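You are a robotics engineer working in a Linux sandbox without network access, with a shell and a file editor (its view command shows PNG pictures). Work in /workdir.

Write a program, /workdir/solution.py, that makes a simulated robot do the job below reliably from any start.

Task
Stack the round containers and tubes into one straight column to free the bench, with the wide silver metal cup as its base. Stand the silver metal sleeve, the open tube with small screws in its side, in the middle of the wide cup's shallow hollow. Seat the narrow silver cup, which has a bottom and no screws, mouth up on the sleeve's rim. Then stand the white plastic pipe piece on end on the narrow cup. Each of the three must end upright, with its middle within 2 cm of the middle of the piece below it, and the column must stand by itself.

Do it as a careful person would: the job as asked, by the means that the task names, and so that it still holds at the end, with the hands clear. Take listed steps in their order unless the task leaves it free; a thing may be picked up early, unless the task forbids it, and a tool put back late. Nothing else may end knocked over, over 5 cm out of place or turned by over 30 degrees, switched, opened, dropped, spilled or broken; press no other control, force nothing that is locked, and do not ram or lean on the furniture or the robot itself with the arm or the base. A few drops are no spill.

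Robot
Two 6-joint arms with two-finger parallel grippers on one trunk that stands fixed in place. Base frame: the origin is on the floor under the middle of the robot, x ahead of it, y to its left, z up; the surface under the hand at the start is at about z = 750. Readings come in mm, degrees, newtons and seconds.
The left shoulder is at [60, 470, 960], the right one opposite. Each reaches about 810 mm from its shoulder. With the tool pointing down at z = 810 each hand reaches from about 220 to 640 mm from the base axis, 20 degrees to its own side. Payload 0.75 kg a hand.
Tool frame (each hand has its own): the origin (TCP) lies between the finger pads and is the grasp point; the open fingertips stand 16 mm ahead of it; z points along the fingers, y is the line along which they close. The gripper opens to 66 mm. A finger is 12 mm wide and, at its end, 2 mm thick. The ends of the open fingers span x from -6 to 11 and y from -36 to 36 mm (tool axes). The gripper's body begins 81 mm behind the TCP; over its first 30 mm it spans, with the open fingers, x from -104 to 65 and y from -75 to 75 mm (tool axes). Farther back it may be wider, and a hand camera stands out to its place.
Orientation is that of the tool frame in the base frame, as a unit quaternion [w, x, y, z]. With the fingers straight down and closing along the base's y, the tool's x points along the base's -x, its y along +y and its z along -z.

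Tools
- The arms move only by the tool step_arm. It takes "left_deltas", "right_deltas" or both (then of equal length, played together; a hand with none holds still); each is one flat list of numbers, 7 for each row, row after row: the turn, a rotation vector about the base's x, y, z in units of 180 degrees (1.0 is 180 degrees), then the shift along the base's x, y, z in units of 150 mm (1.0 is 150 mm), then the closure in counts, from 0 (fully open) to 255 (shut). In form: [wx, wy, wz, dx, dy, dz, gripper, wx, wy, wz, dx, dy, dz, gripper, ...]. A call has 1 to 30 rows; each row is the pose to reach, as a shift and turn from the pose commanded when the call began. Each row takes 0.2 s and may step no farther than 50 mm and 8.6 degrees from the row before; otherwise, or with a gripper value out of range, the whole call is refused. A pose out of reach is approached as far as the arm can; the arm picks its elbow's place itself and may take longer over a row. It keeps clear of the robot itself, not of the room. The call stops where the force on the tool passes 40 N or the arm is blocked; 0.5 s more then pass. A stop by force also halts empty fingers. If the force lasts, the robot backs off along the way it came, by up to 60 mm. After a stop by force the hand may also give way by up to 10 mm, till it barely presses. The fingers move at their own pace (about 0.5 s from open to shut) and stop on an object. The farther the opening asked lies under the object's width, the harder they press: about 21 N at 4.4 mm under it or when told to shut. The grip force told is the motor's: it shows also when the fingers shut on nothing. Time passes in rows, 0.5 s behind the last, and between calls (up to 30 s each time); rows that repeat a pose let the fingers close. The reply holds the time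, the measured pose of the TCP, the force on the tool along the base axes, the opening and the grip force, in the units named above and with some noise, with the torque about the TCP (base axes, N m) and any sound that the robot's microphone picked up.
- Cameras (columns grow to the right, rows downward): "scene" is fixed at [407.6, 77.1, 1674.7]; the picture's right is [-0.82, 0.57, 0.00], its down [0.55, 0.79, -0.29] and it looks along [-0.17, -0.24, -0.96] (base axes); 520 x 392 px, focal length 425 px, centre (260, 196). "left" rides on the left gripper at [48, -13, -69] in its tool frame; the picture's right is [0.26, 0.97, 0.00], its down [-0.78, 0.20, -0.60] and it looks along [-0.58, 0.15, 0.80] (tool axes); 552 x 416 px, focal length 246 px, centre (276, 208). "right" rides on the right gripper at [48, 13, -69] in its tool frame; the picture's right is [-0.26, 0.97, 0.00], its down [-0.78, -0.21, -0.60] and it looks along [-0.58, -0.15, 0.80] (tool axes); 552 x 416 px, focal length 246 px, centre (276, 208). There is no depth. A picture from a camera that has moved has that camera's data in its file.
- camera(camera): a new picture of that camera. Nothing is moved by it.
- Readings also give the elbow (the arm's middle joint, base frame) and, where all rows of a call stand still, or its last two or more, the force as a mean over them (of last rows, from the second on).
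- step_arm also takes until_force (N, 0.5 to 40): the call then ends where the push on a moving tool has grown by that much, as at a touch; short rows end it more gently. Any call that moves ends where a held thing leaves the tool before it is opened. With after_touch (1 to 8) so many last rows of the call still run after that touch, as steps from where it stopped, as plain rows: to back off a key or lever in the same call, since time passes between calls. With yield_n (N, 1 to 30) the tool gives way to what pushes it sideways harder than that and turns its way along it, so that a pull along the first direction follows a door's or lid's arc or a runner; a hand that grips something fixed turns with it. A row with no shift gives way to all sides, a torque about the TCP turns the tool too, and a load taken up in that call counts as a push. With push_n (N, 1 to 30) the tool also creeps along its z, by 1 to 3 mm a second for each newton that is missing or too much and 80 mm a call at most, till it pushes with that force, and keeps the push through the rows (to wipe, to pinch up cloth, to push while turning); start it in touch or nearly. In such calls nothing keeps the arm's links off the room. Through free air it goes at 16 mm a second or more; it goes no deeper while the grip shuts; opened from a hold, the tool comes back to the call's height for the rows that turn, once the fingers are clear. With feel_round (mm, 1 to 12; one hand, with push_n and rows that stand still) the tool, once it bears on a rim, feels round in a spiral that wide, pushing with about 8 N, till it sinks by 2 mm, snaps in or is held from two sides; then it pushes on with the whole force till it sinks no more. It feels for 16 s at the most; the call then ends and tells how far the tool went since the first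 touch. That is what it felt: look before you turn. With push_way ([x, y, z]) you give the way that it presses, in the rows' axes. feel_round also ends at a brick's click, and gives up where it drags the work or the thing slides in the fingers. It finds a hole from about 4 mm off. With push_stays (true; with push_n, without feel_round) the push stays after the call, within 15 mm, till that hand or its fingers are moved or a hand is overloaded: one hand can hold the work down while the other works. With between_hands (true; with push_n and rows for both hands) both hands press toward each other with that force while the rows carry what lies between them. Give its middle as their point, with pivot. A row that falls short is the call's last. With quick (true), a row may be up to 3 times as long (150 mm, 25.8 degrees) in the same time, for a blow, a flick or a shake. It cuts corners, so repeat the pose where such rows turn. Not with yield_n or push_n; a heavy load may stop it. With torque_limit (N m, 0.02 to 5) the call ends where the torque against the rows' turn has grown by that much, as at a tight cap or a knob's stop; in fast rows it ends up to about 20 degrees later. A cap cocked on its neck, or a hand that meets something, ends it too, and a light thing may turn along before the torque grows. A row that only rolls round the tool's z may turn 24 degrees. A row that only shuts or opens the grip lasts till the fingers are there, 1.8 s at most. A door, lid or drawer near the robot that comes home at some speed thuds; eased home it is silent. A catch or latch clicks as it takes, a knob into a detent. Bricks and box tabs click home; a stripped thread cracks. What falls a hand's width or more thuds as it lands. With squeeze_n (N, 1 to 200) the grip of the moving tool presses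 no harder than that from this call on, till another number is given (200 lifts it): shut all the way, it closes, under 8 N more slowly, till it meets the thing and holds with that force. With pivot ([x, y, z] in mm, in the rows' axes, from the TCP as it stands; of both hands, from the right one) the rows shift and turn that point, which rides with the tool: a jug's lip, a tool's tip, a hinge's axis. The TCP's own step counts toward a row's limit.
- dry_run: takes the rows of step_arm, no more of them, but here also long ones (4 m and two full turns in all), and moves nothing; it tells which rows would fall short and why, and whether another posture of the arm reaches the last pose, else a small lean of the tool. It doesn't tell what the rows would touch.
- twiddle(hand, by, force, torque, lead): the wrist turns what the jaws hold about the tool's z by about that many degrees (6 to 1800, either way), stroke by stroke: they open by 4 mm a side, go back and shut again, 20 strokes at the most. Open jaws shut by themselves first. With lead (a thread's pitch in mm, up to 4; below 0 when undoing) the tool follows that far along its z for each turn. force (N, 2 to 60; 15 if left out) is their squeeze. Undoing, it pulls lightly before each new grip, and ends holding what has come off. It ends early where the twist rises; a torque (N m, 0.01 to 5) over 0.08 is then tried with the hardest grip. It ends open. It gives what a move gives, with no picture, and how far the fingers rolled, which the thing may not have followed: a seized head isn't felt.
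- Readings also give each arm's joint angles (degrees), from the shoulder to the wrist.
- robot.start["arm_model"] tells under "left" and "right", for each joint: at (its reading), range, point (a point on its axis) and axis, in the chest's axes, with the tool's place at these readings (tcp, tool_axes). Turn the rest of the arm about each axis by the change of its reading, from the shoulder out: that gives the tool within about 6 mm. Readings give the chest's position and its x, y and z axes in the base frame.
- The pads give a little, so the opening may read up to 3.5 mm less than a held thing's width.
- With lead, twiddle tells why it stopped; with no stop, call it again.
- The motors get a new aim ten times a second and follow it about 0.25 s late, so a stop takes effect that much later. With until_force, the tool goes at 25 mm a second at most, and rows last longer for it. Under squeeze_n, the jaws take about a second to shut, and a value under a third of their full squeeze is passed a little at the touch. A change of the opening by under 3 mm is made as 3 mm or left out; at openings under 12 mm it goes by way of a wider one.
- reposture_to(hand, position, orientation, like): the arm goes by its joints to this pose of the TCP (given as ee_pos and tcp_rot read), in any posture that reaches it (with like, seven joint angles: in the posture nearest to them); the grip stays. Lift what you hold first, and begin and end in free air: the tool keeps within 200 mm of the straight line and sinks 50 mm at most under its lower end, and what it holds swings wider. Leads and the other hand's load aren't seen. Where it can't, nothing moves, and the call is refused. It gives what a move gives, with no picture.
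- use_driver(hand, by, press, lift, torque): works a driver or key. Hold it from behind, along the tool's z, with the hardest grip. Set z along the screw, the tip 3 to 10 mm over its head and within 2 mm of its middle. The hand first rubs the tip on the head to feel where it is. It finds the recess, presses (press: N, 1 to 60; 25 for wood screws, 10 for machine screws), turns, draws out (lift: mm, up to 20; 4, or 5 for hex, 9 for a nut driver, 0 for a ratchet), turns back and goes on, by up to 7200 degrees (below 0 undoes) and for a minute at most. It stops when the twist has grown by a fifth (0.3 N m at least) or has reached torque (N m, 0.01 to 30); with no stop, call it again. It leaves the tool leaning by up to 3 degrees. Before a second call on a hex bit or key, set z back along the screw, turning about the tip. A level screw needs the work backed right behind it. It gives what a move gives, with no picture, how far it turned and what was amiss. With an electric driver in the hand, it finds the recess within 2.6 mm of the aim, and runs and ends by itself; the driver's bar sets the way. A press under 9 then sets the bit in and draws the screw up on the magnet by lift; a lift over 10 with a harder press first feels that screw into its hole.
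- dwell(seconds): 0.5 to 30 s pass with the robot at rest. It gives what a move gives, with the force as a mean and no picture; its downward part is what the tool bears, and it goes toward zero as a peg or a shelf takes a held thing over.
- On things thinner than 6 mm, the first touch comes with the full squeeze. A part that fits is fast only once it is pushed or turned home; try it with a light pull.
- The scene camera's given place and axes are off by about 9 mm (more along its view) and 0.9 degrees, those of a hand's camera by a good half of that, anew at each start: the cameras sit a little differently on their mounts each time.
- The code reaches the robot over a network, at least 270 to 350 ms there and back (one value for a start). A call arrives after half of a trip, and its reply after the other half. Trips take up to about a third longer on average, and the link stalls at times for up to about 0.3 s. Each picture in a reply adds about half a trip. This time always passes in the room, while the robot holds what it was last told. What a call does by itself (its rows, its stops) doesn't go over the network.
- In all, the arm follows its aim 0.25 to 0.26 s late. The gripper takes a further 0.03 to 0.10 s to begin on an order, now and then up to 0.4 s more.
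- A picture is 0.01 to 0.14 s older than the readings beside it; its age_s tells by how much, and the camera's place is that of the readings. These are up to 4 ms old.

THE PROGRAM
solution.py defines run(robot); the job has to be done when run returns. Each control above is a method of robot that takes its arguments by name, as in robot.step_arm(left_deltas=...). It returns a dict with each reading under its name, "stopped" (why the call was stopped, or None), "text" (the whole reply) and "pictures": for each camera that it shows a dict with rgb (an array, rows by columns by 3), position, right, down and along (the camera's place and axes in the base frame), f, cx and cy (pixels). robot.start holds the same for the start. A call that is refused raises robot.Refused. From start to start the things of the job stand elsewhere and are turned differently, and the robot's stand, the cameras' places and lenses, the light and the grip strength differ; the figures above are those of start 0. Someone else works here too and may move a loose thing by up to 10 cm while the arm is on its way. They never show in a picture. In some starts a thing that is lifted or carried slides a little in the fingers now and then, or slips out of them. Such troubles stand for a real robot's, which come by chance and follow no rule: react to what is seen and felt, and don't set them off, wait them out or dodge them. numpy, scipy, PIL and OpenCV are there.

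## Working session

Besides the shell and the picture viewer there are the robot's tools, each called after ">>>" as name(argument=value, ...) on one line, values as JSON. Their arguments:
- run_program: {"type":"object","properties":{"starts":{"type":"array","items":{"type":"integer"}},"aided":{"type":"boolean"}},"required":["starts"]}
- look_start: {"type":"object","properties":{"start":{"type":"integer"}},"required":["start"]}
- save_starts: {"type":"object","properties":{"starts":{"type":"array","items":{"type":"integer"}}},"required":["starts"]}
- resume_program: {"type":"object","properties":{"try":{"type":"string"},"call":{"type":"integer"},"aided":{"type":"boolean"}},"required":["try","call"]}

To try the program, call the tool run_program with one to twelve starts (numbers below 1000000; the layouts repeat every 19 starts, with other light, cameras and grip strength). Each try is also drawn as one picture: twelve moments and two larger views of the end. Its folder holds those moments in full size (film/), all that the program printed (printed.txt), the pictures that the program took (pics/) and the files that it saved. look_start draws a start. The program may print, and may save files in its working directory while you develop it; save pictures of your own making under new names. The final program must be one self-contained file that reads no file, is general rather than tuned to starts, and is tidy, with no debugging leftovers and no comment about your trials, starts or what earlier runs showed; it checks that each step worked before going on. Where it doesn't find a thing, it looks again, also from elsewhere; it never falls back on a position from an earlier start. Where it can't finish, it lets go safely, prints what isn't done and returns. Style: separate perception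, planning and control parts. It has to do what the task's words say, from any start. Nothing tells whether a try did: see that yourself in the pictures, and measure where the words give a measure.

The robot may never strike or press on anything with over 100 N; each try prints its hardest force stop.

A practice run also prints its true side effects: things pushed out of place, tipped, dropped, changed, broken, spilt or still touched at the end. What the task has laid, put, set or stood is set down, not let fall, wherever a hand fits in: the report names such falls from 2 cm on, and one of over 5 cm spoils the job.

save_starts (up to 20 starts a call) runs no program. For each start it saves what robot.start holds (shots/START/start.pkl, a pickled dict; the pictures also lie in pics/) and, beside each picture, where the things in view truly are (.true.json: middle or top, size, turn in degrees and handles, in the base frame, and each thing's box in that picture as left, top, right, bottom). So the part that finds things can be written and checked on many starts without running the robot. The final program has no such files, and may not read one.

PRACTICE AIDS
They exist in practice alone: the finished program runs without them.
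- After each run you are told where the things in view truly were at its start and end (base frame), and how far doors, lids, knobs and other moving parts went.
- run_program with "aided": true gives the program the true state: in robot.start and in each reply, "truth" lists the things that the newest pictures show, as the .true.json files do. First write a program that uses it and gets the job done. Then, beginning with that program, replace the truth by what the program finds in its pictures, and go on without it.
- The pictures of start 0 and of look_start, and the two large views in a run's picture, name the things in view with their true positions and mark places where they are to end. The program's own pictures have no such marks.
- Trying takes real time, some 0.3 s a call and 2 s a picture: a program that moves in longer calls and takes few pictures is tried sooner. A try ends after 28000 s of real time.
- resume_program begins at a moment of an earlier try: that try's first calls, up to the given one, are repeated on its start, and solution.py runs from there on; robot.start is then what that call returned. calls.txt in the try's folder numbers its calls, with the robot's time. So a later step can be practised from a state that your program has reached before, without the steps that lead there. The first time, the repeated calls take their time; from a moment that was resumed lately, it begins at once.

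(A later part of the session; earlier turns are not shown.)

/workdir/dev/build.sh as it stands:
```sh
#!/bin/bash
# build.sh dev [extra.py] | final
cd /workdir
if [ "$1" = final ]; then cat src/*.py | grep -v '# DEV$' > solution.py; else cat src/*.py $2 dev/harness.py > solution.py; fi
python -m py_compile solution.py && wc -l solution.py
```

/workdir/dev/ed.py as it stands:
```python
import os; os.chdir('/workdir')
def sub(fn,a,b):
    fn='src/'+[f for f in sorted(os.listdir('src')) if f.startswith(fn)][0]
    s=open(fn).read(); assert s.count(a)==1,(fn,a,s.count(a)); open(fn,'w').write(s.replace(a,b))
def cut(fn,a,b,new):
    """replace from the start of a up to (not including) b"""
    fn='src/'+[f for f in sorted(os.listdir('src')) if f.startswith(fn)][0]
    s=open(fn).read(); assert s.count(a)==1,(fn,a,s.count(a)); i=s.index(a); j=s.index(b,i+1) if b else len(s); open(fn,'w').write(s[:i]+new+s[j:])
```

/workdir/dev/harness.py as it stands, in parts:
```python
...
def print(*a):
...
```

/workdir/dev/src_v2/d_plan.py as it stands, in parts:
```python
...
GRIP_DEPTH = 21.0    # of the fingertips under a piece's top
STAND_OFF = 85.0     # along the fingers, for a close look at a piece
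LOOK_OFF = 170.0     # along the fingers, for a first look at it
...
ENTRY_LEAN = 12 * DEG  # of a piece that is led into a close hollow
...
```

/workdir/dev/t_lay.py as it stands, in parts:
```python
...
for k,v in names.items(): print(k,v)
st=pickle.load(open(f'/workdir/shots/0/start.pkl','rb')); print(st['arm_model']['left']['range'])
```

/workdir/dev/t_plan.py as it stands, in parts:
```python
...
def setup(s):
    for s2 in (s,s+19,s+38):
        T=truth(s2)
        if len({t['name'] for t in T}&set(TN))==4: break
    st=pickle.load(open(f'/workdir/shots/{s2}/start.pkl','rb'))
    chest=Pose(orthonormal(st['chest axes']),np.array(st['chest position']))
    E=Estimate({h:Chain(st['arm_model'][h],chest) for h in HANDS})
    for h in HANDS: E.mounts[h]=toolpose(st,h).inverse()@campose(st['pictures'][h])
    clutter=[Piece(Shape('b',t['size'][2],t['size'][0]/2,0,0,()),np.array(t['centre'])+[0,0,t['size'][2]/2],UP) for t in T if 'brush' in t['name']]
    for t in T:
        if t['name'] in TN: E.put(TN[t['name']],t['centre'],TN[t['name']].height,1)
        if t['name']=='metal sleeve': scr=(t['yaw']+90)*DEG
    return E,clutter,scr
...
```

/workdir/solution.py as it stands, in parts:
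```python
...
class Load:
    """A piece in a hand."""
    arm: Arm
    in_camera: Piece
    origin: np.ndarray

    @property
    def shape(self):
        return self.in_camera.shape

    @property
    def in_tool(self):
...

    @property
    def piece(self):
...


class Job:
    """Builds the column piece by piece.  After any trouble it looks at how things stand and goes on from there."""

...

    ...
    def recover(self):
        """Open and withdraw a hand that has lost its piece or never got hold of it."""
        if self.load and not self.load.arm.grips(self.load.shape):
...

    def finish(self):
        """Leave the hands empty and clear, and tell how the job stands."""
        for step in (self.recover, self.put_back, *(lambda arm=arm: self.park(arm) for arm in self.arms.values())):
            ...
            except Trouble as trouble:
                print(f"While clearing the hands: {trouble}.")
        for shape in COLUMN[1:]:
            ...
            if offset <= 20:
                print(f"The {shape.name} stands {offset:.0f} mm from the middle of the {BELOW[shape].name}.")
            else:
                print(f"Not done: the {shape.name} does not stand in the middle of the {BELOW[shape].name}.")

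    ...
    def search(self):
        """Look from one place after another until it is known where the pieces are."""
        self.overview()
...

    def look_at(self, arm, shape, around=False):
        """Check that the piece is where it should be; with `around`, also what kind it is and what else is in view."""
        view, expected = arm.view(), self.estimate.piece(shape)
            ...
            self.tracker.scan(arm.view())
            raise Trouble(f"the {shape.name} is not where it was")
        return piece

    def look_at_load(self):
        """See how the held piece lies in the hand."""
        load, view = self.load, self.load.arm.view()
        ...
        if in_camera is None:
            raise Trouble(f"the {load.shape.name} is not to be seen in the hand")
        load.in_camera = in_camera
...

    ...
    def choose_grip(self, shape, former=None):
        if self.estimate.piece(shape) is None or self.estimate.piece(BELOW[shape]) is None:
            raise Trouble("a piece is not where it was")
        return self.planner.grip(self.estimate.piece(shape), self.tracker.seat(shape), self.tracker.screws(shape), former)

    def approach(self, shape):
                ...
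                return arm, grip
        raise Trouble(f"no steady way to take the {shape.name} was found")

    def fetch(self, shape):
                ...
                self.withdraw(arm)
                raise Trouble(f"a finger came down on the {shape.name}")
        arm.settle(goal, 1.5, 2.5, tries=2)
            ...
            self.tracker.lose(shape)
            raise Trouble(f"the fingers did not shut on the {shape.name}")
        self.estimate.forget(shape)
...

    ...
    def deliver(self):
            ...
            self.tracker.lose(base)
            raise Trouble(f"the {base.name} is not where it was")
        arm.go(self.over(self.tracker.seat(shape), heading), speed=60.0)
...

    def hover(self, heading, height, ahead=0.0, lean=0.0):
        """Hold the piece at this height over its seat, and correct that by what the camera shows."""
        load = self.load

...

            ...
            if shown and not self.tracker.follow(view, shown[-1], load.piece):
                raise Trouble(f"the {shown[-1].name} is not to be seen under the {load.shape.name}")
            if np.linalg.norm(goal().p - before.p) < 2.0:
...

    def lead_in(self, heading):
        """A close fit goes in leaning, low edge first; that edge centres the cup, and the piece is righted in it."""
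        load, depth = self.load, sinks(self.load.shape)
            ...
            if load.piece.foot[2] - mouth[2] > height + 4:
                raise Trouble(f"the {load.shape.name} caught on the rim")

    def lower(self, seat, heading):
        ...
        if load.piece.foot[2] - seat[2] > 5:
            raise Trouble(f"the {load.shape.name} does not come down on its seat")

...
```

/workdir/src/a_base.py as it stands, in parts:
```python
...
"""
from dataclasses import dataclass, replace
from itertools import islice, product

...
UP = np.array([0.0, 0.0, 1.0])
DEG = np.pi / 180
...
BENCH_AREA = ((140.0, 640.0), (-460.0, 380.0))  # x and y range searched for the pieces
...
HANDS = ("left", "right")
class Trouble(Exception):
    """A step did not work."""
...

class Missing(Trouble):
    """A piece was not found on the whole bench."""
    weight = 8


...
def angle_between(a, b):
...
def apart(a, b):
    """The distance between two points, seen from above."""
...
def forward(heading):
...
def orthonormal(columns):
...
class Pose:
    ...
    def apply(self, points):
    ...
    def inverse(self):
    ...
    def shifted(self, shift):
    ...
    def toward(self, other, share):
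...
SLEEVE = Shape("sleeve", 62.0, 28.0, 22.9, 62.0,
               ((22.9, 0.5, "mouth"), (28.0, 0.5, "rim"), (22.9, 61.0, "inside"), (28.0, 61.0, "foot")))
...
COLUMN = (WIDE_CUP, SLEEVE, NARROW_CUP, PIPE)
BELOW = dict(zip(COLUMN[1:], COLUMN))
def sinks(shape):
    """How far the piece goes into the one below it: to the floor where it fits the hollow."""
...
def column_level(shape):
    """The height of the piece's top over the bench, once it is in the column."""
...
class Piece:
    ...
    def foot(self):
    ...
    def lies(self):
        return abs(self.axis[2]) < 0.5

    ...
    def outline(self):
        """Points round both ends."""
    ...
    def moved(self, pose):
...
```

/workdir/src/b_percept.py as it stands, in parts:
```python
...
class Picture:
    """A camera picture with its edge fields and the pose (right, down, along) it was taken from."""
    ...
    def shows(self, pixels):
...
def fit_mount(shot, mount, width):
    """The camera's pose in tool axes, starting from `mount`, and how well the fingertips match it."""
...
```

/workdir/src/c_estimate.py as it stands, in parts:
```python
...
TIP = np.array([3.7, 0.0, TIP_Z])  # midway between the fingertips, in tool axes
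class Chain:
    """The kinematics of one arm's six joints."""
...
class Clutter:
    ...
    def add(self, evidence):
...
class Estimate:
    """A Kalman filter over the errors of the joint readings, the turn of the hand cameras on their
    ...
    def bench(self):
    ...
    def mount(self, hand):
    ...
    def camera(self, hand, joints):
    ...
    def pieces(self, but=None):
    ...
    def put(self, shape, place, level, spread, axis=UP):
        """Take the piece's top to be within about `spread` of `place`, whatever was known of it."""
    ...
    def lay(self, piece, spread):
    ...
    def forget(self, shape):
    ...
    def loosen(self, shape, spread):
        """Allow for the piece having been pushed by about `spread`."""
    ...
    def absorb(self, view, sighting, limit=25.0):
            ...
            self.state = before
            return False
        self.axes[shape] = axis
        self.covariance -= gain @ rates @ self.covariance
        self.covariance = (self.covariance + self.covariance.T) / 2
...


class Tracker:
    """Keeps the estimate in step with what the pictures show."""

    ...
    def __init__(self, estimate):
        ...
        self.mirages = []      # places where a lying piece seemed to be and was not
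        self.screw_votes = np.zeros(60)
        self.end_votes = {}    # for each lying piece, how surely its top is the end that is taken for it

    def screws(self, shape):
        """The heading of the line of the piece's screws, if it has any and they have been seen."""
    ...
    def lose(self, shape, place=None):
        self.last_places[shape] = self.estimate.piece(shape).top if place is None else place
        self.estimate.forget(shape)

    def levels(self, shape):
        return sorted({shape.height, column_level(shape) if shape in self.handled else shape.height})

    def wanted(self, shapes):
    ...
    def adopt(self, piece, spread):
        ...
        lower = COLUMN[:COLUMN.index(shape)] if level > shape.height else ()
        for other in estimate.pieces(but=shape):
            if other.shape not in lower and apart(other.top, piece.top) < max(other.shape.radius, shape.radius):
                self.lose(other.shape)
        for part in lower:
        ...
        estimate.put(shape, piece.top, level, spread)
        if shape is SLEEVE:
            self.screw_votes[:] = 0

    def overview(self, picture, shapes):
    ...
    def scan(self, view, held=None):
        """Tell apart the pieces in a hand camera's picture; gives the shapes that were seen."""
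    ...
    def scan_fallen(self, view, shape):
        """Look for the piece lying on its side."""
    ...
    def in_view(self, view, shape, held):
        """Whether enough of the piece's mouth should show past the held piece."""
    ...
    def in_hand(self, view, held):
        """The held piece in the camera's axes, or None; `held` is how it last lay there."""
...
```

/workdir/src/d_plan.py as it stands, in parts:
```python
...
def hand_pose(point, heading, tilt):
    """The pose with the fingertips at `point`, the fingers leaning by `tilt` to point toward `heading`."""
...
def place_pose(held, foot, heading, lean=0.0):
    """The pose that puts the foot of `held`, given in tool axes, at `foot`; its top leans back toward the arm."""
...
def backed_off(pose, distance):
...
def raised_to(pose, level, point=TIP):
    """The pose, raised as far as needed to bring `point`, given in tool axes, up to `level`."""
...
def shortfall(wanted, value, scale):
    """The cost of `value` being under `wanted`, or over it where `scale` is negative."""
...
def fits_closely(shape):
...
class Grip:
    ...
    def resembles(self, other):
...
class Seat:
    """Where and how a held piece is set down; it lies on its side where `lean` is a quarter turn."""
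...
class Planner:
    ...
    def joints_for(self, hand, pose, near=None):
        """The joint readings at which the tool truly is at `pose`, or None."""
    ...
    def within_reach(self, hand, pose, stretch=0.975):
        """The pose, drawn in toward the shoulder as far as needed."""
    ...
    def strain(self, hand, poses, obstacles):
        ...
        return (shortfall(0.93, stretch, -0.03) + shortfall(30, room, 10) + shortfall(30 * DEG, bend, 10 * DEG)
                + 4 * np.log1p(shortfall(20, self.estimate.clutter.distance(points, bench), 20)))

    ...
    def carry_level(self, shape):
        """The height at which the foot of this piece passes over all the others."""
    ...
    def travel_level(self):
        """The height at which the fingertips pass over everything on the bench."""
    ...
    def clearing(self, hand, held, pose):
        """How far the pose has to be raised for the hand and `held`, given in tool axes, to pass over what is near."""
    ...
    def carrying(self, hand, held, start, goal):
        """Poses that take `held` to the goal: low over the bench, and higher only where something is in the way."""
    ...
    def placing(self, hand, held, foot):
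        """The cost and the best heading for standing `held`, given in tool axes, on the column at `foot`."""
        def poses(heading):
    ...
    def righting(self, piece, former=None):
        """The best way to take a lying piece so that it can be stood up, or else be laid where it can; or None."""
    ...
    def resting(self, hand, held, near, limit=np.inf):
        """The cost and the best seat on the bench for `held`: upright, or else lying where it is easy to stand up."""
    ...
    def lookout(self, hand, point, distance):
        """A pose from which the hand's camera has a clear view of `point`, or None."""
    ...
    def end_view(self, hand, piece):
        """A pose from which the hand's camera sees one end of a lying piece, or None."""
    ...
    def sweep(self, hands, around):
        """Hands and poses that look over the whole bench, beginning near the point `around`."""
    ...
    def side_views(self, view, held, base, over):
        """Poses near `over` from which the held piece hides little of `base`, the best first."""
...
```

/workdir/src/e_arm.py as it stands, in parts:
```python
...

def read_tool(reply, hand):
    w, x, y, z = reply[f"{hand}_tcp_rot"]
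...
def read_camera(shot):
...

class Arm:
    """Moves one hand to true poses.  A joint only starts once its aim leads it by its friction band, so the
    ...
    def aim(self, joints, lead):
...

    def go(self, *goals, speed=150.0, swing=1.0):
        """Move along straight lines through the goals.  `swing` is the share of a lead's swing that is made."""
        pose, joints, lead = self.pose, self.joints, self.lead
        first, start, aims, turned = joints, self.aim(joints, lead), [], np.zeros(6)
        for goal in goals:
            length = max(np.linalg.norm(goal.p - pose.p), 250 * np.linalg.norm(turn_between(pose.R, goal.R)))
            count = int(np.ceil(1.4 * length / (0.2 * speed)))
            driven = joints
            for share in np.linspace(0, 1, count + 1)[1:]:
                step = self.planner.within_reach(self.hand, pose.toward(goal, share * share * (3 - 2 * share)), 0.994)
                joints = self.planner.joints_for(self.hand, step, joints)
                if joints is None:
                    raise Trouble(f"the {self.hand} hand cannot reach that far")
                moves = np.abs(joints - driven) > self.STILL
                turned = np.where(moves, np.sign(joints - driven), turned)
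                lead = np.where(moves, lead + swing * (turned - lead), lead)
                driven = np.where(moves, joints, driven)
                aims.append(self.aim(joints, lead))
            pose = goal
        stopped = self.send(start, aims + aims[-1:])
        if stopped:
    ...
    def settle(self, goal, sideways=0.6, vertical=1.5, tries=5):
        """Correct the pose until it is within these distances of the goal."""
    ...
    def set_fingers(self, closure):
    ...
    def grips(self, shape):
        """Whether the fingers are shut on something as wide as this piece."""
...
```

```bash
cd /workdir; export OMP_NUM_THREADS=1 OPENBLAS_NUM_THREADS=1; python - <<'E'
exec(open('/workdir/dev/ed.py').read())
sub('d','''                + 4 * np.log1p(''','''                + shortfall(0.5, -poses[0].R[2, 2], 0.12) + 4 * np.log1p(''')
cut('e','    def go(self, *goals','        stopped = self.send','''    def go(self, *goals, speed=150.0, swing=1.0):
        """Move along straight lines through the goals."""
        ways = [self.planner.way(self.hand, start, goal) for start, goal in zip((self.pose, *goals), goals)]
        self.follow([pose for way in ways for pose in paced(way, speed)], swing)

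    def follow(self, path, swing=1.0):
        """Pass through these poses, one in each row.  `swing` is the share of a lead's swing that is made."""
        first = driven = joints = self.joints
        lead, start, aims, turned = self.lead, self.aim(joints, self.lead), [], np.zeros(6)
        for pose in path:
            joints = self.planner.joints_for(self.hand, self.planner.within_reach(self.hand, pose, 0.994), joints)
            if joints is None:
                raise Trouble(f"the {self.hand} hand cannot reach that far")
            moves = np.abs(joints - driven) > self.STILL
            turned = np.where(moves, np.sign(joints - driven), turned)
            lead = np.where(moves, lead + swing * (turned - lead), lead)
            driven = np.where(moves, joints, driven)
            aims.append(self.aim(joints, lead))
''')
sub('e','''class Arm:''','''def paced(way, speed):
    """One pose for each row of a move along `way` that starts and ends gently."""
    marks = np.cumsum([0] + [pose.distance(after) + 1e-6 for pose, after in zip(way, way[1:])])
    shares = np.linspace(0, 1, int(np.ceil(1.4 * marks[-1] / (ROW_TIME * speed))) + 1)[1:]
    places = np.interp(shares ** 2 * (3 - 2 * shares) * marks[-1], marks, np.arange(len(way)))
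    return [way[index].toward(way[index + 1], place - index)
            for place, index in zip(places, np.minimum(places.astype(int), len(way) - 2))]


class Arm:''')
sub('e','''def read_tool(''','''ROW_TIME = 0.2


def read_tool(''')
E
cat > src/f_job.py <<'E'
@dataclass
class Load:
    """A piece in a hand."""
    arm: Arm
    in_camera: Piece
    origin: np.ndarray
    fit_to_stack: bool  # held upright and deep enough in the fingers

    @property
    def shape(self):
        return self.in_camera.shape

    @property
    def in_tool(self):
        return self.in_camera.moved(self.arm.estimate.mount(self.arm.hand))

    @property
    def piece(self):
        return self.in_tool.moved(self.arm.pose)


class Job:
    """Builds the column piece by piece.  After any trouble it looks at how things stand and goes on from there."""

    PATIENCE = 30     # troubles before giving up
    OFF_CENTRE = 9.0  # a piece that ends farther off the one below it is set again

    def __init__(self, robot):
        self.robot = robot
        start = robot.start
        chest = Pose(orthonormal(start["chest axes"]), np.array(start["chest position"]))
        self.estimate = Estimate({hand: Chain(start["arm_model"][hand], chest) for hand in HANDS})
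        self.tracker = Tracker(self.estimate)
        self.planner = Planner(self.estimate)
        self.arms = {hand: Arm(robot, hand, self.planner) for hand in HANDS}
        for hand, arm in self.arms.items():
            self.estimate.mounts[hand] = fit_mount(start["pictures"][hand], arm.read_mount, arm.width)[0]
        self.load = None

    # ---- the order of the work ----

    def work(self):
        troubles = 0
        while self.next_shape() and troubles < self.PATIENCE:
            try:
                self.recover()
                self.search()
                if self.next_shape():
                    self.load = self.load or self.fetch(self.next_shape())
                    self.deliver()
            except Trouble as trouble:
                print(f"Looking again: {trouble}.")
                troubles += trouble.weight
            else:
                troubles += 0.5

    def next_shape(self):
        if self.load:
            return self.load.shape
        for shape, above in zip(COLUMN[1:], COLUMN[2:] + (None,)):
            covered = above is not None and self.tracker.offset(above) < np.inf
            if self.tracker.offset(shape) > self.OFF_CENTRE and not covered:
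                return shape
        return None

    def recover(self):
        """Open and withdraw a hand that has lost its piece or never got hold of it."""
        if self.load and not self.load.arm.grips(self.load.shape):
            self.tracker.lose(self.load.shape, self.load.piece.top)
            self.load = None
        for arm in self.arms.values():
            if arm.closure and not self.load:
                if arm.width > 2:
                    arm.set_fingers(0)
                self.withdraw(arm)
                arm.set_fingers(0)

    def finish(self):
        """Leave the hands empty and clear, and tell how the job stands."""
        for step in (self.recover, self.put_back, self.abandon, *(partial(self.park, arm) for arm in self.arms.values())):
            try:
                step()
            except Trouble as trouble:
                print(f"While clearing the hands: {trouble}.")
        for shape in COLUMN[1:]:
            offset = self.tracker.offset(shape)
            if offset <= 20:
                print(f"The {shape.name} stands {offset:.0f} mm from the middle of the {BELOW[shape].name}.")
            else:
                print(f"Not done: the {shape.name} does not stand in the middle of the {BELOW[shape].name}.")

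    # ---- getting about ----

    def travel(self, arm, goal):
        """Take an empty hand to the goal over everything, and a loaded one low over the bench."""
        if self.load:
            self.lift()
            arm.follow(paced(self.planner.carrying(arm.hand, self.load.in_tool, arm.pose, goal), 110.0))
        else:
            level = self.planner.travel_level()
            over = [self.planner.within_reach(arm.hand, raised_to(pose, level)) for pose in (arm.pose, goal)]
            arm.go(*over, *([goal] if goal.apply(TIP)[2] < level else []), speed=200.0)

    def lift(self):
        arm = self.load.arm
        height = self.planner.clearing(arm.hand, self.load.in_tool, arm.pose)
        if height > 5:
            arm.go(arm.pose.shifted(height * UP), speed=45.0)

    def withdraw(self, arm):
        for distance, speed in ((35, 35.0), (STAND_OFF - 35, 90.0)):
            arm.go(self.planner.within_reach(arm.hand, backed_off(arm.pose, distance), 0.99), speed=speed)

    def park(self, arm):
        shoulder = arm.chain.shoulder
        goal = hand_pose(np.array([shoulder[0] + 190, 0.85 * shoulder[1], self.estimate.bench + 300]), 0, 0)
        if np.linalg.norm(arm.pose.p - goal.p) > 60:
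            self.travel(arm, goal)

    def make_way_for(self, hand):
        for other in HANDS:
            if other != hand:
                self.park(self.arms[other])
        return self.arms[hand]

    # ---- looking ----

    def missing(self, shapes=COLUMN):
        shapes = [BELOW[self.load.shape]] if self.load else shapes
        return [shape for shape in shapes if self.estimate.piece(shape) is None]

    def overview(self):
        if self.missing():
            shot = self.robot.camera(camera="scene")["pictures"]["scene"]
            self.tracker.overview(Picture(shot, read_camera(shot)), self.missing())

    def search(self):
        """Look from one place after another until it is known where the pieces are."""
        self.overview()
        if not self.missing():
            return
        around = self.tracker.last_places.get(self.missing()[0], np.r_[np.mean(BENCH_AREA, axis=1), 0])
        for hand, pose in self.planner.sweep([self.load.arm.hand] if self.load else HANDS, around):
            arm = self.make_way_for(hand)
            self.travel(arm, pose)
            view = arm.view()
            self.tracker.scan(view, self.load and self.load.piece)
            self.overview()
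            for shape in self.missing():
                if shape in BELOW and shape in self.tracker.last_places:
                    self.tracker.scan_fallen(view, shape)
            if not self.missing():
                return
        self.tracker.mirages.clear()
        shape = self.next_shape()
        if shape and (needed := self.missing([BELOW[shape], shape])):
            raise Missing(f"the {needed[0].name} is nowhere to be seen")

    def look_at(self, arm, shape, around=False):
        """Check that the piece is where it should be; with `around`, also what kind it is and what else is in view."""
        view, expected = arm.view(), self.estimate.piece(shape)
        seen = around and shape in self.tracker.scan(view)
        if not seen and self.estimate.piece(shape) and not self.tracker.follow(view, shape):
            self.tracker.lose(shape)
        piece = self.estimate.piece(shape)
        if piece is None or (not around and np.linalg.norm(piece.top - expected.top) > 12):
            self.withdraw(arm)
            self.tracker.scan(arm.view())
            raise Trouble(f"the {shape.name} is not where it was")
        return piece

    def look_at_load(self):
        """See how the held piece lies in the hand."""
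        load, view = self.load, self.load.arm.view()
        in_camera = self.tracker.in_hand(view, load.in_camera)
        if in_camera is None:
            load.fit_to_stack = False
            raise Trouble(f"the {load.shape.name} is not to be seen in the hand")
        load.in_camera = in_camera
        return view

    # ---- taking a piece ----

    def choose_grip(self, shape, former=None):
        piece = self.estimate.piece(shape)
        if piece is None or self.estimate.piece(BELOW[shape]) is None:
            raise Trouble("a piece is not where it was")
        if piece.lies:
            grip = self.planner.righting(piece, former)
        else:
            grip = self.planner.grip(piece, self.tracker.seat(shape), self.tracker.screws(shape), former)
        if grip is None:
            self.tracker.lose(shape)
            raise Missing(f"no hand can take the {shape.name} where it is")
        return grip

    def survey(self, arm, shape):
        """Look at the column before a piece is fetched for it, and at an end of a piece that is to be stood up."""
        piece = self.estimate.piece(shape)
        if piece.lies:
            pose = self.planner.end_view(arm.hand, piece)
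        else:
            shape = BELOW[shape]
            pose = self.planner.lookout(arm.hand, self.estimate.piece(shape).top, 130.0)
        if pose:
            self.travel(arm, pose)
            self.look_at(arm, shape, around=True)

    def approach(self, shape):
        """Look and plan by turns, until a hand stands over the piece with a grip that suits what it has seen."""
        grip, surveyed, gap = self.choose_grip(shape), set(), LOOK_OFF
        for _ in range(10):
            arm, before = self.make_way_for(grip.hand), self.estimate.piece(shape)
            if grip.hand not in surveyed:
                surveyed.add(grip.hand)
                self.survey(arm, shape)
                grip, gap = self.choose_grip(shape, grip), LOOK_OFF
                continue
            self.travel(arm, self.planner.within_reach(arm.hand, backed_off(grip.pose(before), gap), 0.985))
            piece = self.look_at(arm, shape, around=True)
            former, grip = grip, self.choose_grip(shape, grip)
            print(grip.hand, grip.tilt / DEG, grip.heading / DEG, grip.by_foot, self.planner.cost, self.tracker.screws(shape), self.tracker.screw_votes.max())  # DEV
            if gap == STAND_OFF and grip.resembles(former) and apart(piece.top, before.top) < 15:
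                return arm, grip
            gap = STAND_OFF if grip.hand == former.hand else LOOK_OFF
        raise Trouble(f"no steady way to take the {shape.name} was found")

    def fetch(self, shape):
        arm, grip = self.approach(shape)
        piece = self.estimate.piece(shape)
        for gap in (60, 42) if piece.lies else (55, 32):
            arm.go(backed_off(grip.pose(piece), gap), speed=60.0)
            arm.settle(backed_off(grip.pose(piece), gap), 1.5, 3.0)
            piece = self.look_at(arm, shape)
        arm.settle(backed_off(grip.pose(piece), 30), 0.8, 2.0)
        for gap in (13, 0):
            goal = backed_off(grip.pose(piece), gap)
            arm.go(goal, speed=25.0)
            if (goal.p - arm.pose.p) @ goal.R[:, 2] > 5:
                self.withdraw(arm)
                raise Trouble(f"a finger came down on the {shape.name}")
        arm.settle(goal, 1.5, 2.5, tries=2)
        held = grip.held(self.look_at(arm, shape), arm.pose)
        arm.set_fingers(255)
        print("width", arm.width, "held", held.top, held.axis)  # DEV
        self.tracker.lose(shape)
        if not arm.grips(shape):
            raise Trouble(f"the fingers did not shut on the {shape.name}")
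        self.tracker.handled.add(shape)
        return Load(arm, held.moved(self.estimate.mount(arm.hand).inverse()), piece.middle, not piece.lies)

    # ---- setting it down ----

    def deliver(self):
        """Stand the held piece on the column; one that is not held well for that goes back on the bench."""
        load, shape, heading = self.load, self.load.shape, None
        if load.fit_to_stack:
            self.lift()
            view = self.look_at_load()
            if (load.in_tool.top - TIP) @ load.in_tool.axis > GRIP_DEPTH / 2:
                heading = self.planner.placing(load.arm.hand, load.in_tool, self.tracker.seat(shape))[1]
        if heading is None:
            self.put_back()
            return
        self.bring_over(view, heading)
        if fits_closely(shape):
            self.lead_in(heading)
        else:
            self.hover(heading, sinks(shape) + 9)
        self.lower(Seat(self.tracker.seat(shape), heading))
        self.let_go(column_level(shape))
        self.look_at(load.arm, shape)

    def bring_over(self, view, heading):
        """Carry the piece to over the column, by way of a place from which the column's top can be checked."""
        load, base = self.load, BELOW[self.load.shape]

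        def over():
            pose = place_pose(load.in_tool, self.tracker.seat(load.shape), heading)
            return raised_to(pose, self.planner.carry_level(load.shape), load.in_tool.foot)

        for pose in islice(self.planner.side_views(view, load.in_tool, self.estimate.piece(base), over()), 2):
            self.travel(load.arm, pose)
            if self.tracker.follow(self.look_at_load(), base, load.piece):
                load.arm.go(over(), speed=60.0)
                return
        self.tracker.lose(base)
        raise Trouble(f"the {base.name} is not where it was")

    def hover(self, heading, height, ahead=0.0, lean=0.0):
        """Hold the piece at this height over its seat, and correct that by what the camera shows."""
        load = self.load

        def goal():
            return Seat(self.tracker.seat(load.shape) + ahead * forward(heading), heading, lean).pose(load.in_tool, height)

        load.arm.go(goal(), speed=35.0)
        for _ in range(3):
            before = goal()
            load.arm.settle(before, 1.0, 2.0, tries=3)
            view = self.look_at_load()
            shown = [part for part in COLUMN[:COLUMN.index(load.shape)] if self.tracker.in_view(view, part, load.piece)]
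            if shown and not self.tracker.follow(view, shown[-1], load.piece):
                raise Trouble(f"the {shown[-1].name} is not to be seen under the {load.shape.name}")
            if np.linalg.norm(goal().p - before.p) < 2.0:
                break
        load.arm.settle(goal(), 0.7, 1.5, tries=4)
        if apart(load.piece.foot, goal().apply(load.in_tool.foot)) > 3:
            raise Trouble(f"the {load.shape.name} could not be centred over the column")

    def lead_in(self, heading):
        """A close fit goes in leaning, low edge first; that edge centres the cup, and the piece is righted in it."""
        load, depth = self.load, sinks(self.load.shape)
        dip = load.shape.radius * np.sin(ENTRY_LEAN)
        self.hover(heading, depth + dip + 5, 4.0, ENTRY_LEAN)
        mouth = self.tracker.seat(load.shape) + depth * UP
        self.estimate.loosen(BELOW[load.shape], 3.0)
        for height, ahead, share in ((0.6 * dip, 3.0, 1.0), (-0.2 * dip, -1.0, 1.0), (-dip, -1.5, 0.9), (-dip - 8, -1.0, 0.0)):
            load.arm.go(Seat(mouth + ahead * forward(heading), heading, share * ENTRY_LEAN).pose(load.in_tool, height), speed=15.0)
            print("   entry", height, load.piece.foot - mouth)  # DEV
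            if load.piece.foot[2] - mouth[2] > height + 4:
                raise Trouble(f"the {load.shape.name} caught on the rim")

    def lower(self, seat):
        """Lower the piece until it rests on the seat."""
        load = self.load
        if load.piece.foot[2] - seat.foot[2] > 12:
            load.arm.go(seat.pose(load.in_tool, 7.0), speed=25.0)
            load.arm.settle(seat.pose(load.in_tool, 6.0), 1.0, 2.0, tries=2)
        for _ in range(3):
            load.arm.go(seat.pose(load.in_tool, -1.5), speed=15.0)
            load.in_camera = self.tracker.in_hand(load.arm.view(), load.in_camera) or load.in_camera
            gap, lean = load.piece.foot[2] - seat.foot[2], angle_between(load.piece.axis, UP) - abs(seat.lean)
            print("   lower", load.piece.foot - seat.foot, load.piece.axis[:2] / DEG, load.arm.force)  # DEV
            if gap < 1.5 and abs(lean) < 5 * DEG:
                return
        if gap > 5 and load.fit_to_stack:
            raise Trouble(f"the {load.shape.name} does not come down on its seat")

    def let_go(self, level):
        load, self.load = self.load, None
        if load.piece.lies:
            self.estimate.lay(load.piece, 5.0)
        else:
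            self.estimate.put(load.shape, load.piece.foot, level, 3.0)
        load.arm.set_fingers(0)
        self.withdraw(load.arm)

    def put_back(self):
        """Set the held piece, if there is one, on the bench: upright if the hand can do that."""
        load = self.load
        if load:
            load.fit_to_stack = False
            seat = self.planner.resting(load.arm.hand, load.in_tool, load.origin)[1]
            if seat is None:
                raise Missing(f"there is no room to put the {load.shape.name} down")
            print("   seat", seat.foot, seat.heading / DEG, seat.lean / DEG)  # DEV
            self.travel(load.arm, seat.pose(load.in_tool, LOW_GAP))
            load.in_camera = self.tracker.in_hand(load.arm.view(), load.in_camera) or load.in_camera
            self.lower(seat)
            self.let_go(load.shape.height)
            self.look_at(load.arm, load.shape)

    def abandon(self):
        """Lower a piece that is still held straight down as far as it goes, and let go of it."""
        if self.load:
            arm, drop = self.load.arm, self.load.piece.outline[:, 2].min() - self.estimate.bench
            with suppress(Trouble):
                arm.go(arm.pose.shifted(-drop * UP), speed=20.0)
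            self.let_go(self.load.shape.height)


def run(robot):
    job = Job(robot)
    job.work()
    job.finish()
E
python - <<'E'
exec(open('/workdir/dev/ed.py').read())
sub('a','''from dataclasses import dataclass, replace
''','''from contextlib import suppress
from dataclasses import dataclass, replace
from functools import partial
''')
sub('a','''class Missing(Trouble):
    """A piece was not found on the whole bench."""''','''class Setback(Trouble):
    """A trouble that is unlikely to go away at the next try."""''')
s=open('src/f_job.py').read().replace('raise Missing','raise Setback'); open('src/f_job.py','w').write(s)
sub('c','''        self.screw_votes = np.zeros(60)
''','''        self.screw_votes = np.zeros(60)
''')
sub('c','''        if shape is SLEEVE:
            self.screw_votes[:] = 0
''','')
sub('c','''        self.estimate.forget(shape)

    def levels''','''        self.estimate.forget(shape)
        if shape is SLEEVE:
            self.screw_votes[:] = 0

    def levels''')
sub('c','''        for other in estimate.pieces(but=shape):
            if other.shape not in lower and apart(other.top, piece.top) < max(other.shape.radius, shape.radius):
''','''        for other in estimate.pieces():
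            in_the_way = other.shape not in lower and apart(other.top, piece.top) < max(other.shape.radius, shape.radius)
            if other.shape is shape or in_the_way:
''')
E
dev/build.sh dev
```

```text
1918 solution.py
```

```bash
cd /workdir; export OMP_NUM_THREADS=1 OPENBLAS_NUM_THREADS=1; python - <<'E'
exec(open('/workdir/dev/ed.py').read())
sub('c','''        else:
            return False
        if not estimate.absorb''','''        else:
            self.mirages += [expected.middle] * expected.lies
            return False
        if not estimate.absorb''')
sub('a','''        return abs(self.axis[2]) < 0.5''','''        return bool(abs(self.axis[2]) < 0.5)''')
E
dev/build.sh dev; wc -l src/*
```

```text
1919 solution.py
  196 src/a_base.py
  430 src/b_percept.py
  340 src/c_estimate.py
  335 src/d_plan.py
  141 src/e_arm.py
  376 src/f_job.py
 1818 total
```

>>> run_program(starts=[0,3,4,5,6,7], aided=true)

```text
start 0: the program ran to its end; ended at 242 s after 132 calls; force stops 0; side effects: none; picture: runs/018_start0/film.png
truly, at the start (base frame, mm): metal sleeve middle [354.0, -311.0, 781.0], turned -118.0 degrees; wide metal cup middle [314.0, -79.0, 783.0], turned -104.0 degrees; narrow metal cup middle [372.0, 149.0, 776.0], turned -161.0 degrees; pipe offcut middle [434.0, -2.0, 787.0], turned -21.0 degrees; rough brush middle [596.0, -369.0, 911.0], turned 60.0 degrees; rough brush middle [594.0, -370.0, 865.0], turned 10.0 degrees; rear set screw middle [385.0, -328.0, 790.0], turned to 0.0 degrees (shut 0.0, open 360.0); trimmed brush middle [586.0, -184.0, 869.0], turned 21.0 degrees; trimmed brush middle [585.0, -185.0, 835.0], turned -16.0 degrees; rough brush middle [592.0, -371.0, 819.0], turned -40.0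 degrees; trimmed brush middle [586.0, -187.0, 801.0], turned -53.0 degrees; rough brush middle [589.0, -372.0, 773.0], turned -90.0 degrees; trimmed brush middle [585.0, -188.0, 767.0], turned -90.0 degrees; dark fibre wad middle [785.0, -455.0, 1001.0]; rough brush middle [768.0, -542.0, 1013.0], turned -70.0 degrees; fibre wad middle [663.0, -519.0, 779.0]
truly, at the end (base frame, mm): metal sleeve middle [312.0, -80.0, 817.0], turned -87.0 degrees; wide metal cup middle [314.0, -79.0, 783.0], turned -104.0 degrees; narrow metal cup middle [310.0, -81.0, 874.0], turned -179.0 degrees; pipe offcut middle [311.0, -81.0, 891.0], turned -4.0 degrees; rough brush middle [596.0, -369.0, 911.0], turned 60.0 degrees; rough brush middle [594.0, -370.0, 865.0], turned 10.0 degrees; front set screw middle [277.0, -82.0, 826.0], turned to 0.0 degrees (shut 0.0, open 360.0); rough brush middle [592.0, -371.0, 819.0], turned -40.0 degrees; trimmed brush middle [586.0, -184.0, 869.0], turned 21.0 degrees; rough brush middle [589.0, -372.0, 773.0], turned -90.0 degrees
truly, parts that move: rear set screw turns from 0 (shut) to 360 (open) degrees: 0 at the start, 0 to 0 on the way, 0 at the end; front set screw turns from 0 (shut) to 360 (open) degrees: 0 at the start, 0 to 0 on the way, 0 at the end
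Looking again: the left arm was stopped: stopped in row 6 (left hand): the held thing left the tool; the commanded pose is now the
The sleeve stands 2 mm from the middle of the wide cup.
The narrow cup stands 0 mm from the middle of the sleeve.
The pipe piece stands 2 mm from the middle of the narrow cup.
calls 132 clock 242.3 cpu 29

start 3: the program ran to its end; ended at 295 s after 188 calls; force stops 30, the hardest at 40 N; side effects: none; picture: runs/018_start3/film.png
truly, at the start (base frame, mm): metal sleeve middle [306.0, -192.0, 781.0], turned 38.0 degrees; wide metal cup middle [422.0, -20.0, 783.0], turned -119.0 degrees; narrow metal cup middle [394.0, 213.0, 776.0], turned 177.0 degrees; pipe offcut middle [385.0, 116.0, 787.0], turned -57.0 degrees; rear set screw middle [284.0, -164.0, 790.0], turned to 0.0 degrees (shut 0.0, open 360.0); trimmed brush middle [586.0, -134.0, 869.0], turned 21.0 degrees; trimmed brush middle [585.0, -135.0, 835.0], turned -16.0 degrees; trimmed brush middle [586.0, -137.0, 801.0], turned -53.0 degrees; rough brush middle [596.0, -319.0, 911.0], turned 60.0 degrees; rough brush middle [594.0, -320.0, 865.0], turned 10.0 degrees; trimmed brush middle [585.0, -138.0, 767.0], turned -90.0 degrees; rough brush middle [592.0, -321.0, 819.0], turned -40.0 degrees; clamp screw middle [722.0, -287.0, 1052.0], turned to 180.0 degrees (shut 0.0, open 180.0); rough brush middle [589.0, -322.0, 773.0], turned -90.0 degrees
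truly, at the end (base frame, mm): metal sleeve middle [424.0, -19.0, 817.0], turned -10.0 degrees; wide metal cup middle [422.0, -20.0, 783.0], turned -119.0 degrees; narrow metal cup middle [396.0, 211.0, 776.0], turned 177.0 degrees; pipe offcut middle [385.0, 116.0, 787.0], turned -57.0 degrees; rough brush middle [596.0, -319.0, 911.0], turned 60.0 degrees; rough brush middle [594.0, -320.0, 865.0], turned 10.0 degrees; cardboard sheet middle [520.0, 473.0, 752.0], turned -90.0 degrees; rough brush middle [592.0, -321.0, 819.0], turned -40.0 degrees; rough brush middle [589.0, -322.0, 773.0], turned -90.0 degrees
truly, parts that move: rear set screw turns from 0 (shut) to 360 (open) degrees: 0 at the start, 0 to 0 on the way, 0 at the end; clamp screw turns from 0 (shut) to 180 (open) degrees: 180 at the start, 180 to 180 on the way, 180 at the end; front set screw turns from 0 (shut) to 360 (open) degrees: 0 at the start, 0 to 0 on the way, 0 at the end; tare key slides from 0 (shut) to 2 (open) mm: -0 at the start, -0 to -0 on the way, -0 at the end
he tool passed its limit at 40 N (the reading
Looking again: the left arm was stopped: stopped in row 3 (left hand): the force on the tool passed its limit at 40 N (the reading
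Looking again: the left arm was stopped: stopped in row 4 (left hand): the force on the tool passed its limit at 40 N (the reading
Looking again: the left arm was stopped: stopped in row 3 (left hand): the force on the tool passed its limit at 40 N (the reading
Looking again: the left arm was stopped: stopped in row 4 (left hand): the force on the tool passed its limit at 40 N (the reading
Looking again: the left arm was stopped: stopped in row 3 (left hand): the force on the tool passed its limit at 40 N (the reading
Looking again: the left arm was stopped: stopped in row 4 (left hand): the force on the tool passed its limit at 40 N (the reading
Looking again: the left arm was stopped: stopped in row 4 (left hand): the force on the tool passed its limit at 40 N (the reading
Looking again: the left arm was stopped: stopped in row 4 (left hand): the force on the tool passed its limit at 40 N (the reading
Looking again: the left arm was stopped: stopped in row 4 (left hand): the force on the tool passed its limit at 40 N (the reading
Looking again: the left arm was stopped: stopped in row 4 (left hand): the force on the tool passed its limit at 40 N (the reading
Looking again: the left arm was stopped: stopped in row 3 (left hand): the force on the tool passed its limit at 40 N (the reading
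Looking again: the left arm was stopped: stopped in row 3 (left hand): the force on the tool passed its limit at 40 N (the reading
Looking again: the left arm was stopped: stopped in row 4 (left hand): the force on the tool passed its limit at 40 N (the reading
Looking again: the left arm was stopped: stopped in row 3 (left hand): the force on the tool passed its limit at 40 N (the reading
Looking again: the left arm was stopped: stopped in row 3 (left hand): the force on the tool passed its limit at 40 N (the reading
Looking again: the left arm was stopped: stopped in row 4 (left hand): the force on the tool passed its limit at 40 N (the reading
Looking again: the left arm was stopped: stopped in row 4 (left hand): the force on the tool passed its limit at 40 N (the reading
The sleeve stands 2 mm from the middle of the wide cup.
Not done: the narrow cup does not stand in the middle of the sleeve.
Not done: the pipe piece does not stand in the middle of the narrow cup.
calls 188 clock 294.7 cpu 63

start 4: the program ran to its end; ended at 209 s after 112 calls; force stops 0; side effects: none; picture: runs/018_start4/film.png
truly, at the start (base frame, mm): metal sleeve middle [360.0, -265.0, 781.0], turned 113.0 degrees; wide metal cup middle [289.0, -33.0, 783.0], turned -48.0 degrees; narrow metal cup middle [375.0, 169.0, 776.0], turned -85.0 degrees; pipe offcut middle [413.0, 46.0, 787.0], turned -136.0 degrees; trimmed brush middle [586.0, -134.0, 869.0], turned 21.0 degrees; trimmed brush middle [585.0, -135.0, 835.0], turned -16.0 degrees; rough brush middle [596.0, -319.0, 911.0], turned 60.0 degrees; trimmed brush middle [586.0, -137.0, 801.0], turned -53.0 degrees; rough brush middle [594.0, -320.0, 865.0], turned 10.0 degrees; trimmed brush middle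 [585.0, -138.0, 767.0], turned -90.0 degrees
truly, at the end (base frame, mm): metal sleeve middle [289.0, -30.0, 817.0], turned 141.0 degrees; wide metal cup middle [289.0, -33.0, 783.0], turned -48.0 degrees; narrow metal cup middle [290.0, -30.0, 874.0], turned -104.0 degrees; pipe offcut middle [290.0, -30.0, 891.0], turned -156.0 degrees; rough brush middle [596.0, -319.0, 911.0], turned 60.0 degrees; rough brush middle [594.0, -320.0, 865.0], turned 10.0 degrees; cardboard sheet middle [520.0, 473.0, 752.0], turned -90.0 degrees; rear set screw middle [267.0, -57.0, 826.0], turned to 0.0 degrees (shut 0.0, open 360.0); rough brush middle [592.0, -321.0, 819.0], turned -40.0 degrees
truly, parts that move: front set screw turns from 0 (shut) to 360 (open) degrees: 0 at the start, 0 to 0 on the way, 0 at the end; rear set screw turns from 0 (shut) to 360 (open) degrees: 0 at the start, 0 to 0 on the way, 0 at the end
[104] TRUTH moved narrow metal cup [288.0, -27.0, 874.0] [290.0, -31.0, 874.0] tilt 0
The sleeve stands 3 mm from the middle of the wide cup.
The narrow cup stands 2 mm from the middle of the sleeve.
The pipe piece stands 3 mm from the middle of the narrow cup.
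calls 112 clock 209.3 cpu 21

start 5: the program ran to its end; ended at 303 s after 165 calls; force stops 0; side effects: none; picture: runs/018_start5/film.png
truly, at the start (base frame, mm): metal sleeve middle [425.0, -223.0, 781.0], turned -88.0 degrees; wide metal cup middle [327.0, -122.0, 783.0], turned -85.0 degrees; narrow metal cup middle [432.0, 34.0, 776.0], turned -87.0 degrees; pipe offcut middle [447.0, -56.0, 787.0], turned 56.0 degrees; front set screw middle [390.0, -224.0, 790.0], turned to 0.0 degrees (shut 0.0, open 360.0); trimmed brush middle [586.0, -234.0, 869.0], turned 21.0 degrees; trimmed brush middle [585.0, -235.0, 835.0], turned -16.0 degrees; rough brush middle [596.0, -419.0, 911.0], turned 60.0 degrees; trimmed brush middle [586.0, -237.0, 801.0], turned -53.0 degrees; rough brush middle [594.0, -420.0, 865.0], turned 10.0 degrees; trimmed brush middle [585.0, -238.0, 767.0], turned -90.0 degrees; rough brush middle [592.0, -421.0, 819.0], turned -40.0 degrees; rough brush middle [589.0, -422.0, 773.0], turned -90.0 degrees; packing strip middle [699.0, -171.0, 758.0], turned -90.0 degrees
truly, at the end (base frame, mm): metal sleeve middle [328.0, -121.0, 817.0], turned -55.0 degrees; wide metal cup middle [327.0, -122.0, 783.0], turned -85.0 degrees; narrow metal cup middle [327.0, -124.0, 874.0], turned -118.0 degrees; pipe offcut middle [328.0, -124.0, 891.0], turned 64.0 degrees; front set screw middle [299.0, -142.0, 826.0], turned to 0.0 degrees (shut 0.0, open 360.0); rough brush middle [596.0, -419.0, 911.0], turned 60.0 degrees; rear set screw middle [357.0, -101.0, 826.0], turned to 0.0 degrees (shut 0.0, open 360.0); rough brush middle [594.0, -420.0, 865.0], turned 10.0 degrees; cardboard sheet middle [520.0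, 373.0, 752.0], turned -90.0 degrees; rough brush middle [592.0, -421.0, 819.0], turned -40.0 degrees; trimmed brush middle [586.0, -234.0, 869.0], turned 21.0 degrees; trimmed brush middle [585.0, -235.0, 835.0], turned -16.0 degrees; rough brush middle [589.0, -422.0, 773.0], turned -90.0 degrees
truly, parts that move: front set screw turns from 0 (shut) to 360 (open) degrees: 0 at the start, 0 to 0 on the way, 0 at the end; clamp screw turns from 0 (shut) to 180 (open) degrees: 180 at the start, 180 to 180 on the way, 180 at the end; rear set screw turns from 0 (shut) to 360 (open) degrees: 0 at the start, 0 to 0 on the way, 0 at the end
[13] TRUTH moved metal sleeve [425.0, -223.0, 781.0] [493.0, -179.0, 781.0] tilt 0
Looking again: the sleeve is not where it was.
Looking again: the left arm was stopped: stopped in row 5 (left hand): the held thing left the tool; the commanded pose is now the
The sleeve stands 1 mm from the middle of the wide cup.
The narrow cup stands 3 mm from the middle of the sleeve.
The pipe piece stands 1 mm from the middle of the narrow cup.
calls 165 clock 302.9 cpu 46

start 6: the program ran to its end; ended at 687 s after 377 calls; force stops 0; side effects: none; picture: runs/018_start6/film.png
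truly, at the start (base frame, mm): metal sleeve middle [449.0, -161.0, 781.0], turned 140.0 degrees; wide metal cup middle [480.0, -50.0, 783.0], turned -90.0 degrees; narrow metal cup middle [484.0, 66.0, 776.0], turned 109.0 degrees; pipe offcut middle [396.0, 78.0, 787.0], turned -29.0 degrees; rear set screw middle [426.0, -188.0, 790.0], turned to 0.0 degrees (shut 0.0, open 360.0); trimmed brush middle [636.0, -184.0, 869.0], turned 21.0 degrees; trimmed brush middle [635.0, -185.0, 835.0], turned -16.0 degrees
truly, at the end (base frame, mm): metal sleeve middle [482.0, -51.0, 817.0], turned 137.0 degrees; wide metal cup middle [480.0, -50.0, 783.0], turned -90.0 degrees; narrow metal cup middle [483.0, -49.0, 874.0], turned 166.0 degrees; pipe offcut middle [396.0, 78.0, 787.0], turned -29.0 degrees; rough brush middle [646.0, -369.0, 911.0], turned 60.0 degrees; rough brush middle [644.0, -370.0, 865.0], turned 10.0 degrees; cardboard sheet middle [570.0, 423.0, 752.0], turned -90.0 degrees
truly, parts that move: rear set screw turns from 0 (shut) to 360 (open) degrees: 0 at the start, 0 to 0 on the way, 0 at the end; front set screw turns from 0 (shut) to 360 (open) degrees: 0 at the start, 0 to 0 on the way, 0 at the end; clamp screw turns from 0 (shut) to 180 (open) degrees: 180 at the start, 180 to 180 on the way, 180 at the end
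Looking again: the narrow cup is not where it was.
Looking again: a piece is not where it was.
Looking again: the narrow cup is not where it was.
Looking again: a piece is not where it was.
Looking again: the narrow cup is not where it was.
Looking again: the narrow cup is not where it was.
Looking again: a piece is not where it was.
Looking again: a piece is not where it was.
[150] TRUTH moved narrow metal cup [483.0, 66.0, 776.0] [479.0, 68.0, 776.0] tilt 0
Looking again: the narrow cup is not where it was.
Looking again: a piece is not where it was.
Looking again: a piece is not where it was.
Looking again: a piece is not where it was.
Looking again: a piece is not where it was.
Looking again: a piece is not where it was.
Looking again: a piece is not where it was.
Looking again: a piece is not where it was.
Looking again: a piece is not where it was.
Looking again: a piece is not where it was.
Looking again: a piece is not where it was.
Looking again: a piece is not where it was.
Looking again: a piece is not where it was.
Looking again: a piece is not where it was.
Looking again: a piece is not where it was.
Looking again: a piece is not where it was.
Looking again: the narrow cup is not where it was.
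Looking again: the narrow cup is not where it was.
Looking again: the narrow cup is not where it was.
Looking again: the narrow cup is not where it was.
Looking again: the pipe piece is not where it was.
The sleeve stands 0 mm from the middle of the wide cup.
The narrow cup stands 1 mm from the middle of the sleeve.
Not done: the pipe piece does not stand in the middle of the narrow cup.
calls 377 clock 687.1 cpu 160

start 7: the program ran to its end; ended at 380 s after 199 calls; force stops 3, the hardest at 40 N; side effects: none; picture: runs/018_start7/film.png
truly, at the start (base frame, mm): metal sleeve middle [369.0, -231.0, 781.0], turned 166.0 degrees; wide metal cup middle [336.0, -51.0, 783.0], turned 100.0 degrees; narrow metal cup middle [437.0, 130.0, 776.0], turned 22.0 degrees; pipe offcut middle [311.0, 160.0, 787.0], turned -27.0 degrees; trimmed brush middle [586.0, -134.0, 869.0], turned 21.0 degrees; trimmed brush middle [585.0, -135.0, 835.0], turned -16.0 degrees; rough brush middle [596.0, -319.0, 911.0], turned 60.0 degrees; trimmed brush middle [586.0, -137.0, 801.0], turned -53.0 degrees; rough brush middle [594.0, -320.0, 865.0], turned 10.0 degrees; trimmed brush middle [585.0, -138.0, 767.0], turned -90.0 degrees; rough brush middle [592.0, -321.0, 819.0], turned -40.0 degrees; rough brush middle [589.0, -322.0, 773.0], turned -90.0 degrees
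truly, at the end (base frame, mm): metal sleeve middle [337.0, -51.0, 817.0], turned 173.0 degrees; wide metal cup middle [336.0, -51.0, 783.0], turned 100.0 degrees; narrow metal cup middle [346.0, -59.0, 874.0], turned -6.0 degrees; pipe offcut middle [346.0, -59.0, 891.0], turned -84.0 degrees; rough brush middle [596.0, -319.0, 911.0], turned 60.0 degrees; rough brush middle [594.0, -320.0, 865.0], turned 10.0 degrees; cardboard sheet middle [520.0, 473.0, 752.0], turned -90.0 degrees; rough brush middle [592.0, -321.0, 819.0], turned -40.0 degrees
truly, parts that move: front set screw turns from 0 (shut) to 360 (open) degrees: 0 at the start, 0 to 0 on the way, 0 at the end; rear set screw turns from 0 (shut) to 360 (open) degrees: 0 at the start, 0 to 0 on the way, 0 at the end; clamp screw turns from 0 (shut) to 180 (open) degrees: 180 at the start, 180 to 180 on the way, 180 at the end
[12] TRUTH moved metal sleeve [369.0, -231.0, 781.0] [412.0, -187.0, 781.0] tilt 0
Looking again: the sleeve is not where it was.
[117] TRUTH moved metal sleeve [337.0, -49.0, 817.0] [339.0, -52.0, 819.0] tilt 6
[117] TRUTH moved narrow metal cup [335.0, -46.0, 874.0] [341.0, -53.0, 877.0] tilt 6
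Looking again: the pipe piece caught on the rim.
Looking again: the left arm was stopped: stopped in row 3 (left hand): the force on the tool passed its limit at 40 N (the reading
Looking again: the left arm was stopped: stopped in row 3 (left hand): the force on the tool passed its limit at 40 N (the reading
Looking again: the left arm was stopped: stopped in row 4 (left hand): the force on the tool passed its limit at 40 N (the reading
[146] TRUTH moved metal sleeve [337.0, -50.0, 817.0] [339.0, -53.0, 819.0] tilt 6
[146] TRUTH moved narrow metal cup [340.0, -49.0, 874.0] [345.0, -58.0, 876.0] tilt 6
Looking again: the pipe piece caught on the rim.
[147] TRUTH moved metal sleeve [339.0, -53.0, 819.0] [337.0, -50.0, 817.0] tilt 0
The sleeve stands 1 mm from the middle of the wide cup.
The narrow cup stands 11 mm from the middle of the sleeve.
The pipe piece stands 1 mm from the middle of the narrow cup.
calls 199 clock 380.0 cpu 42
```

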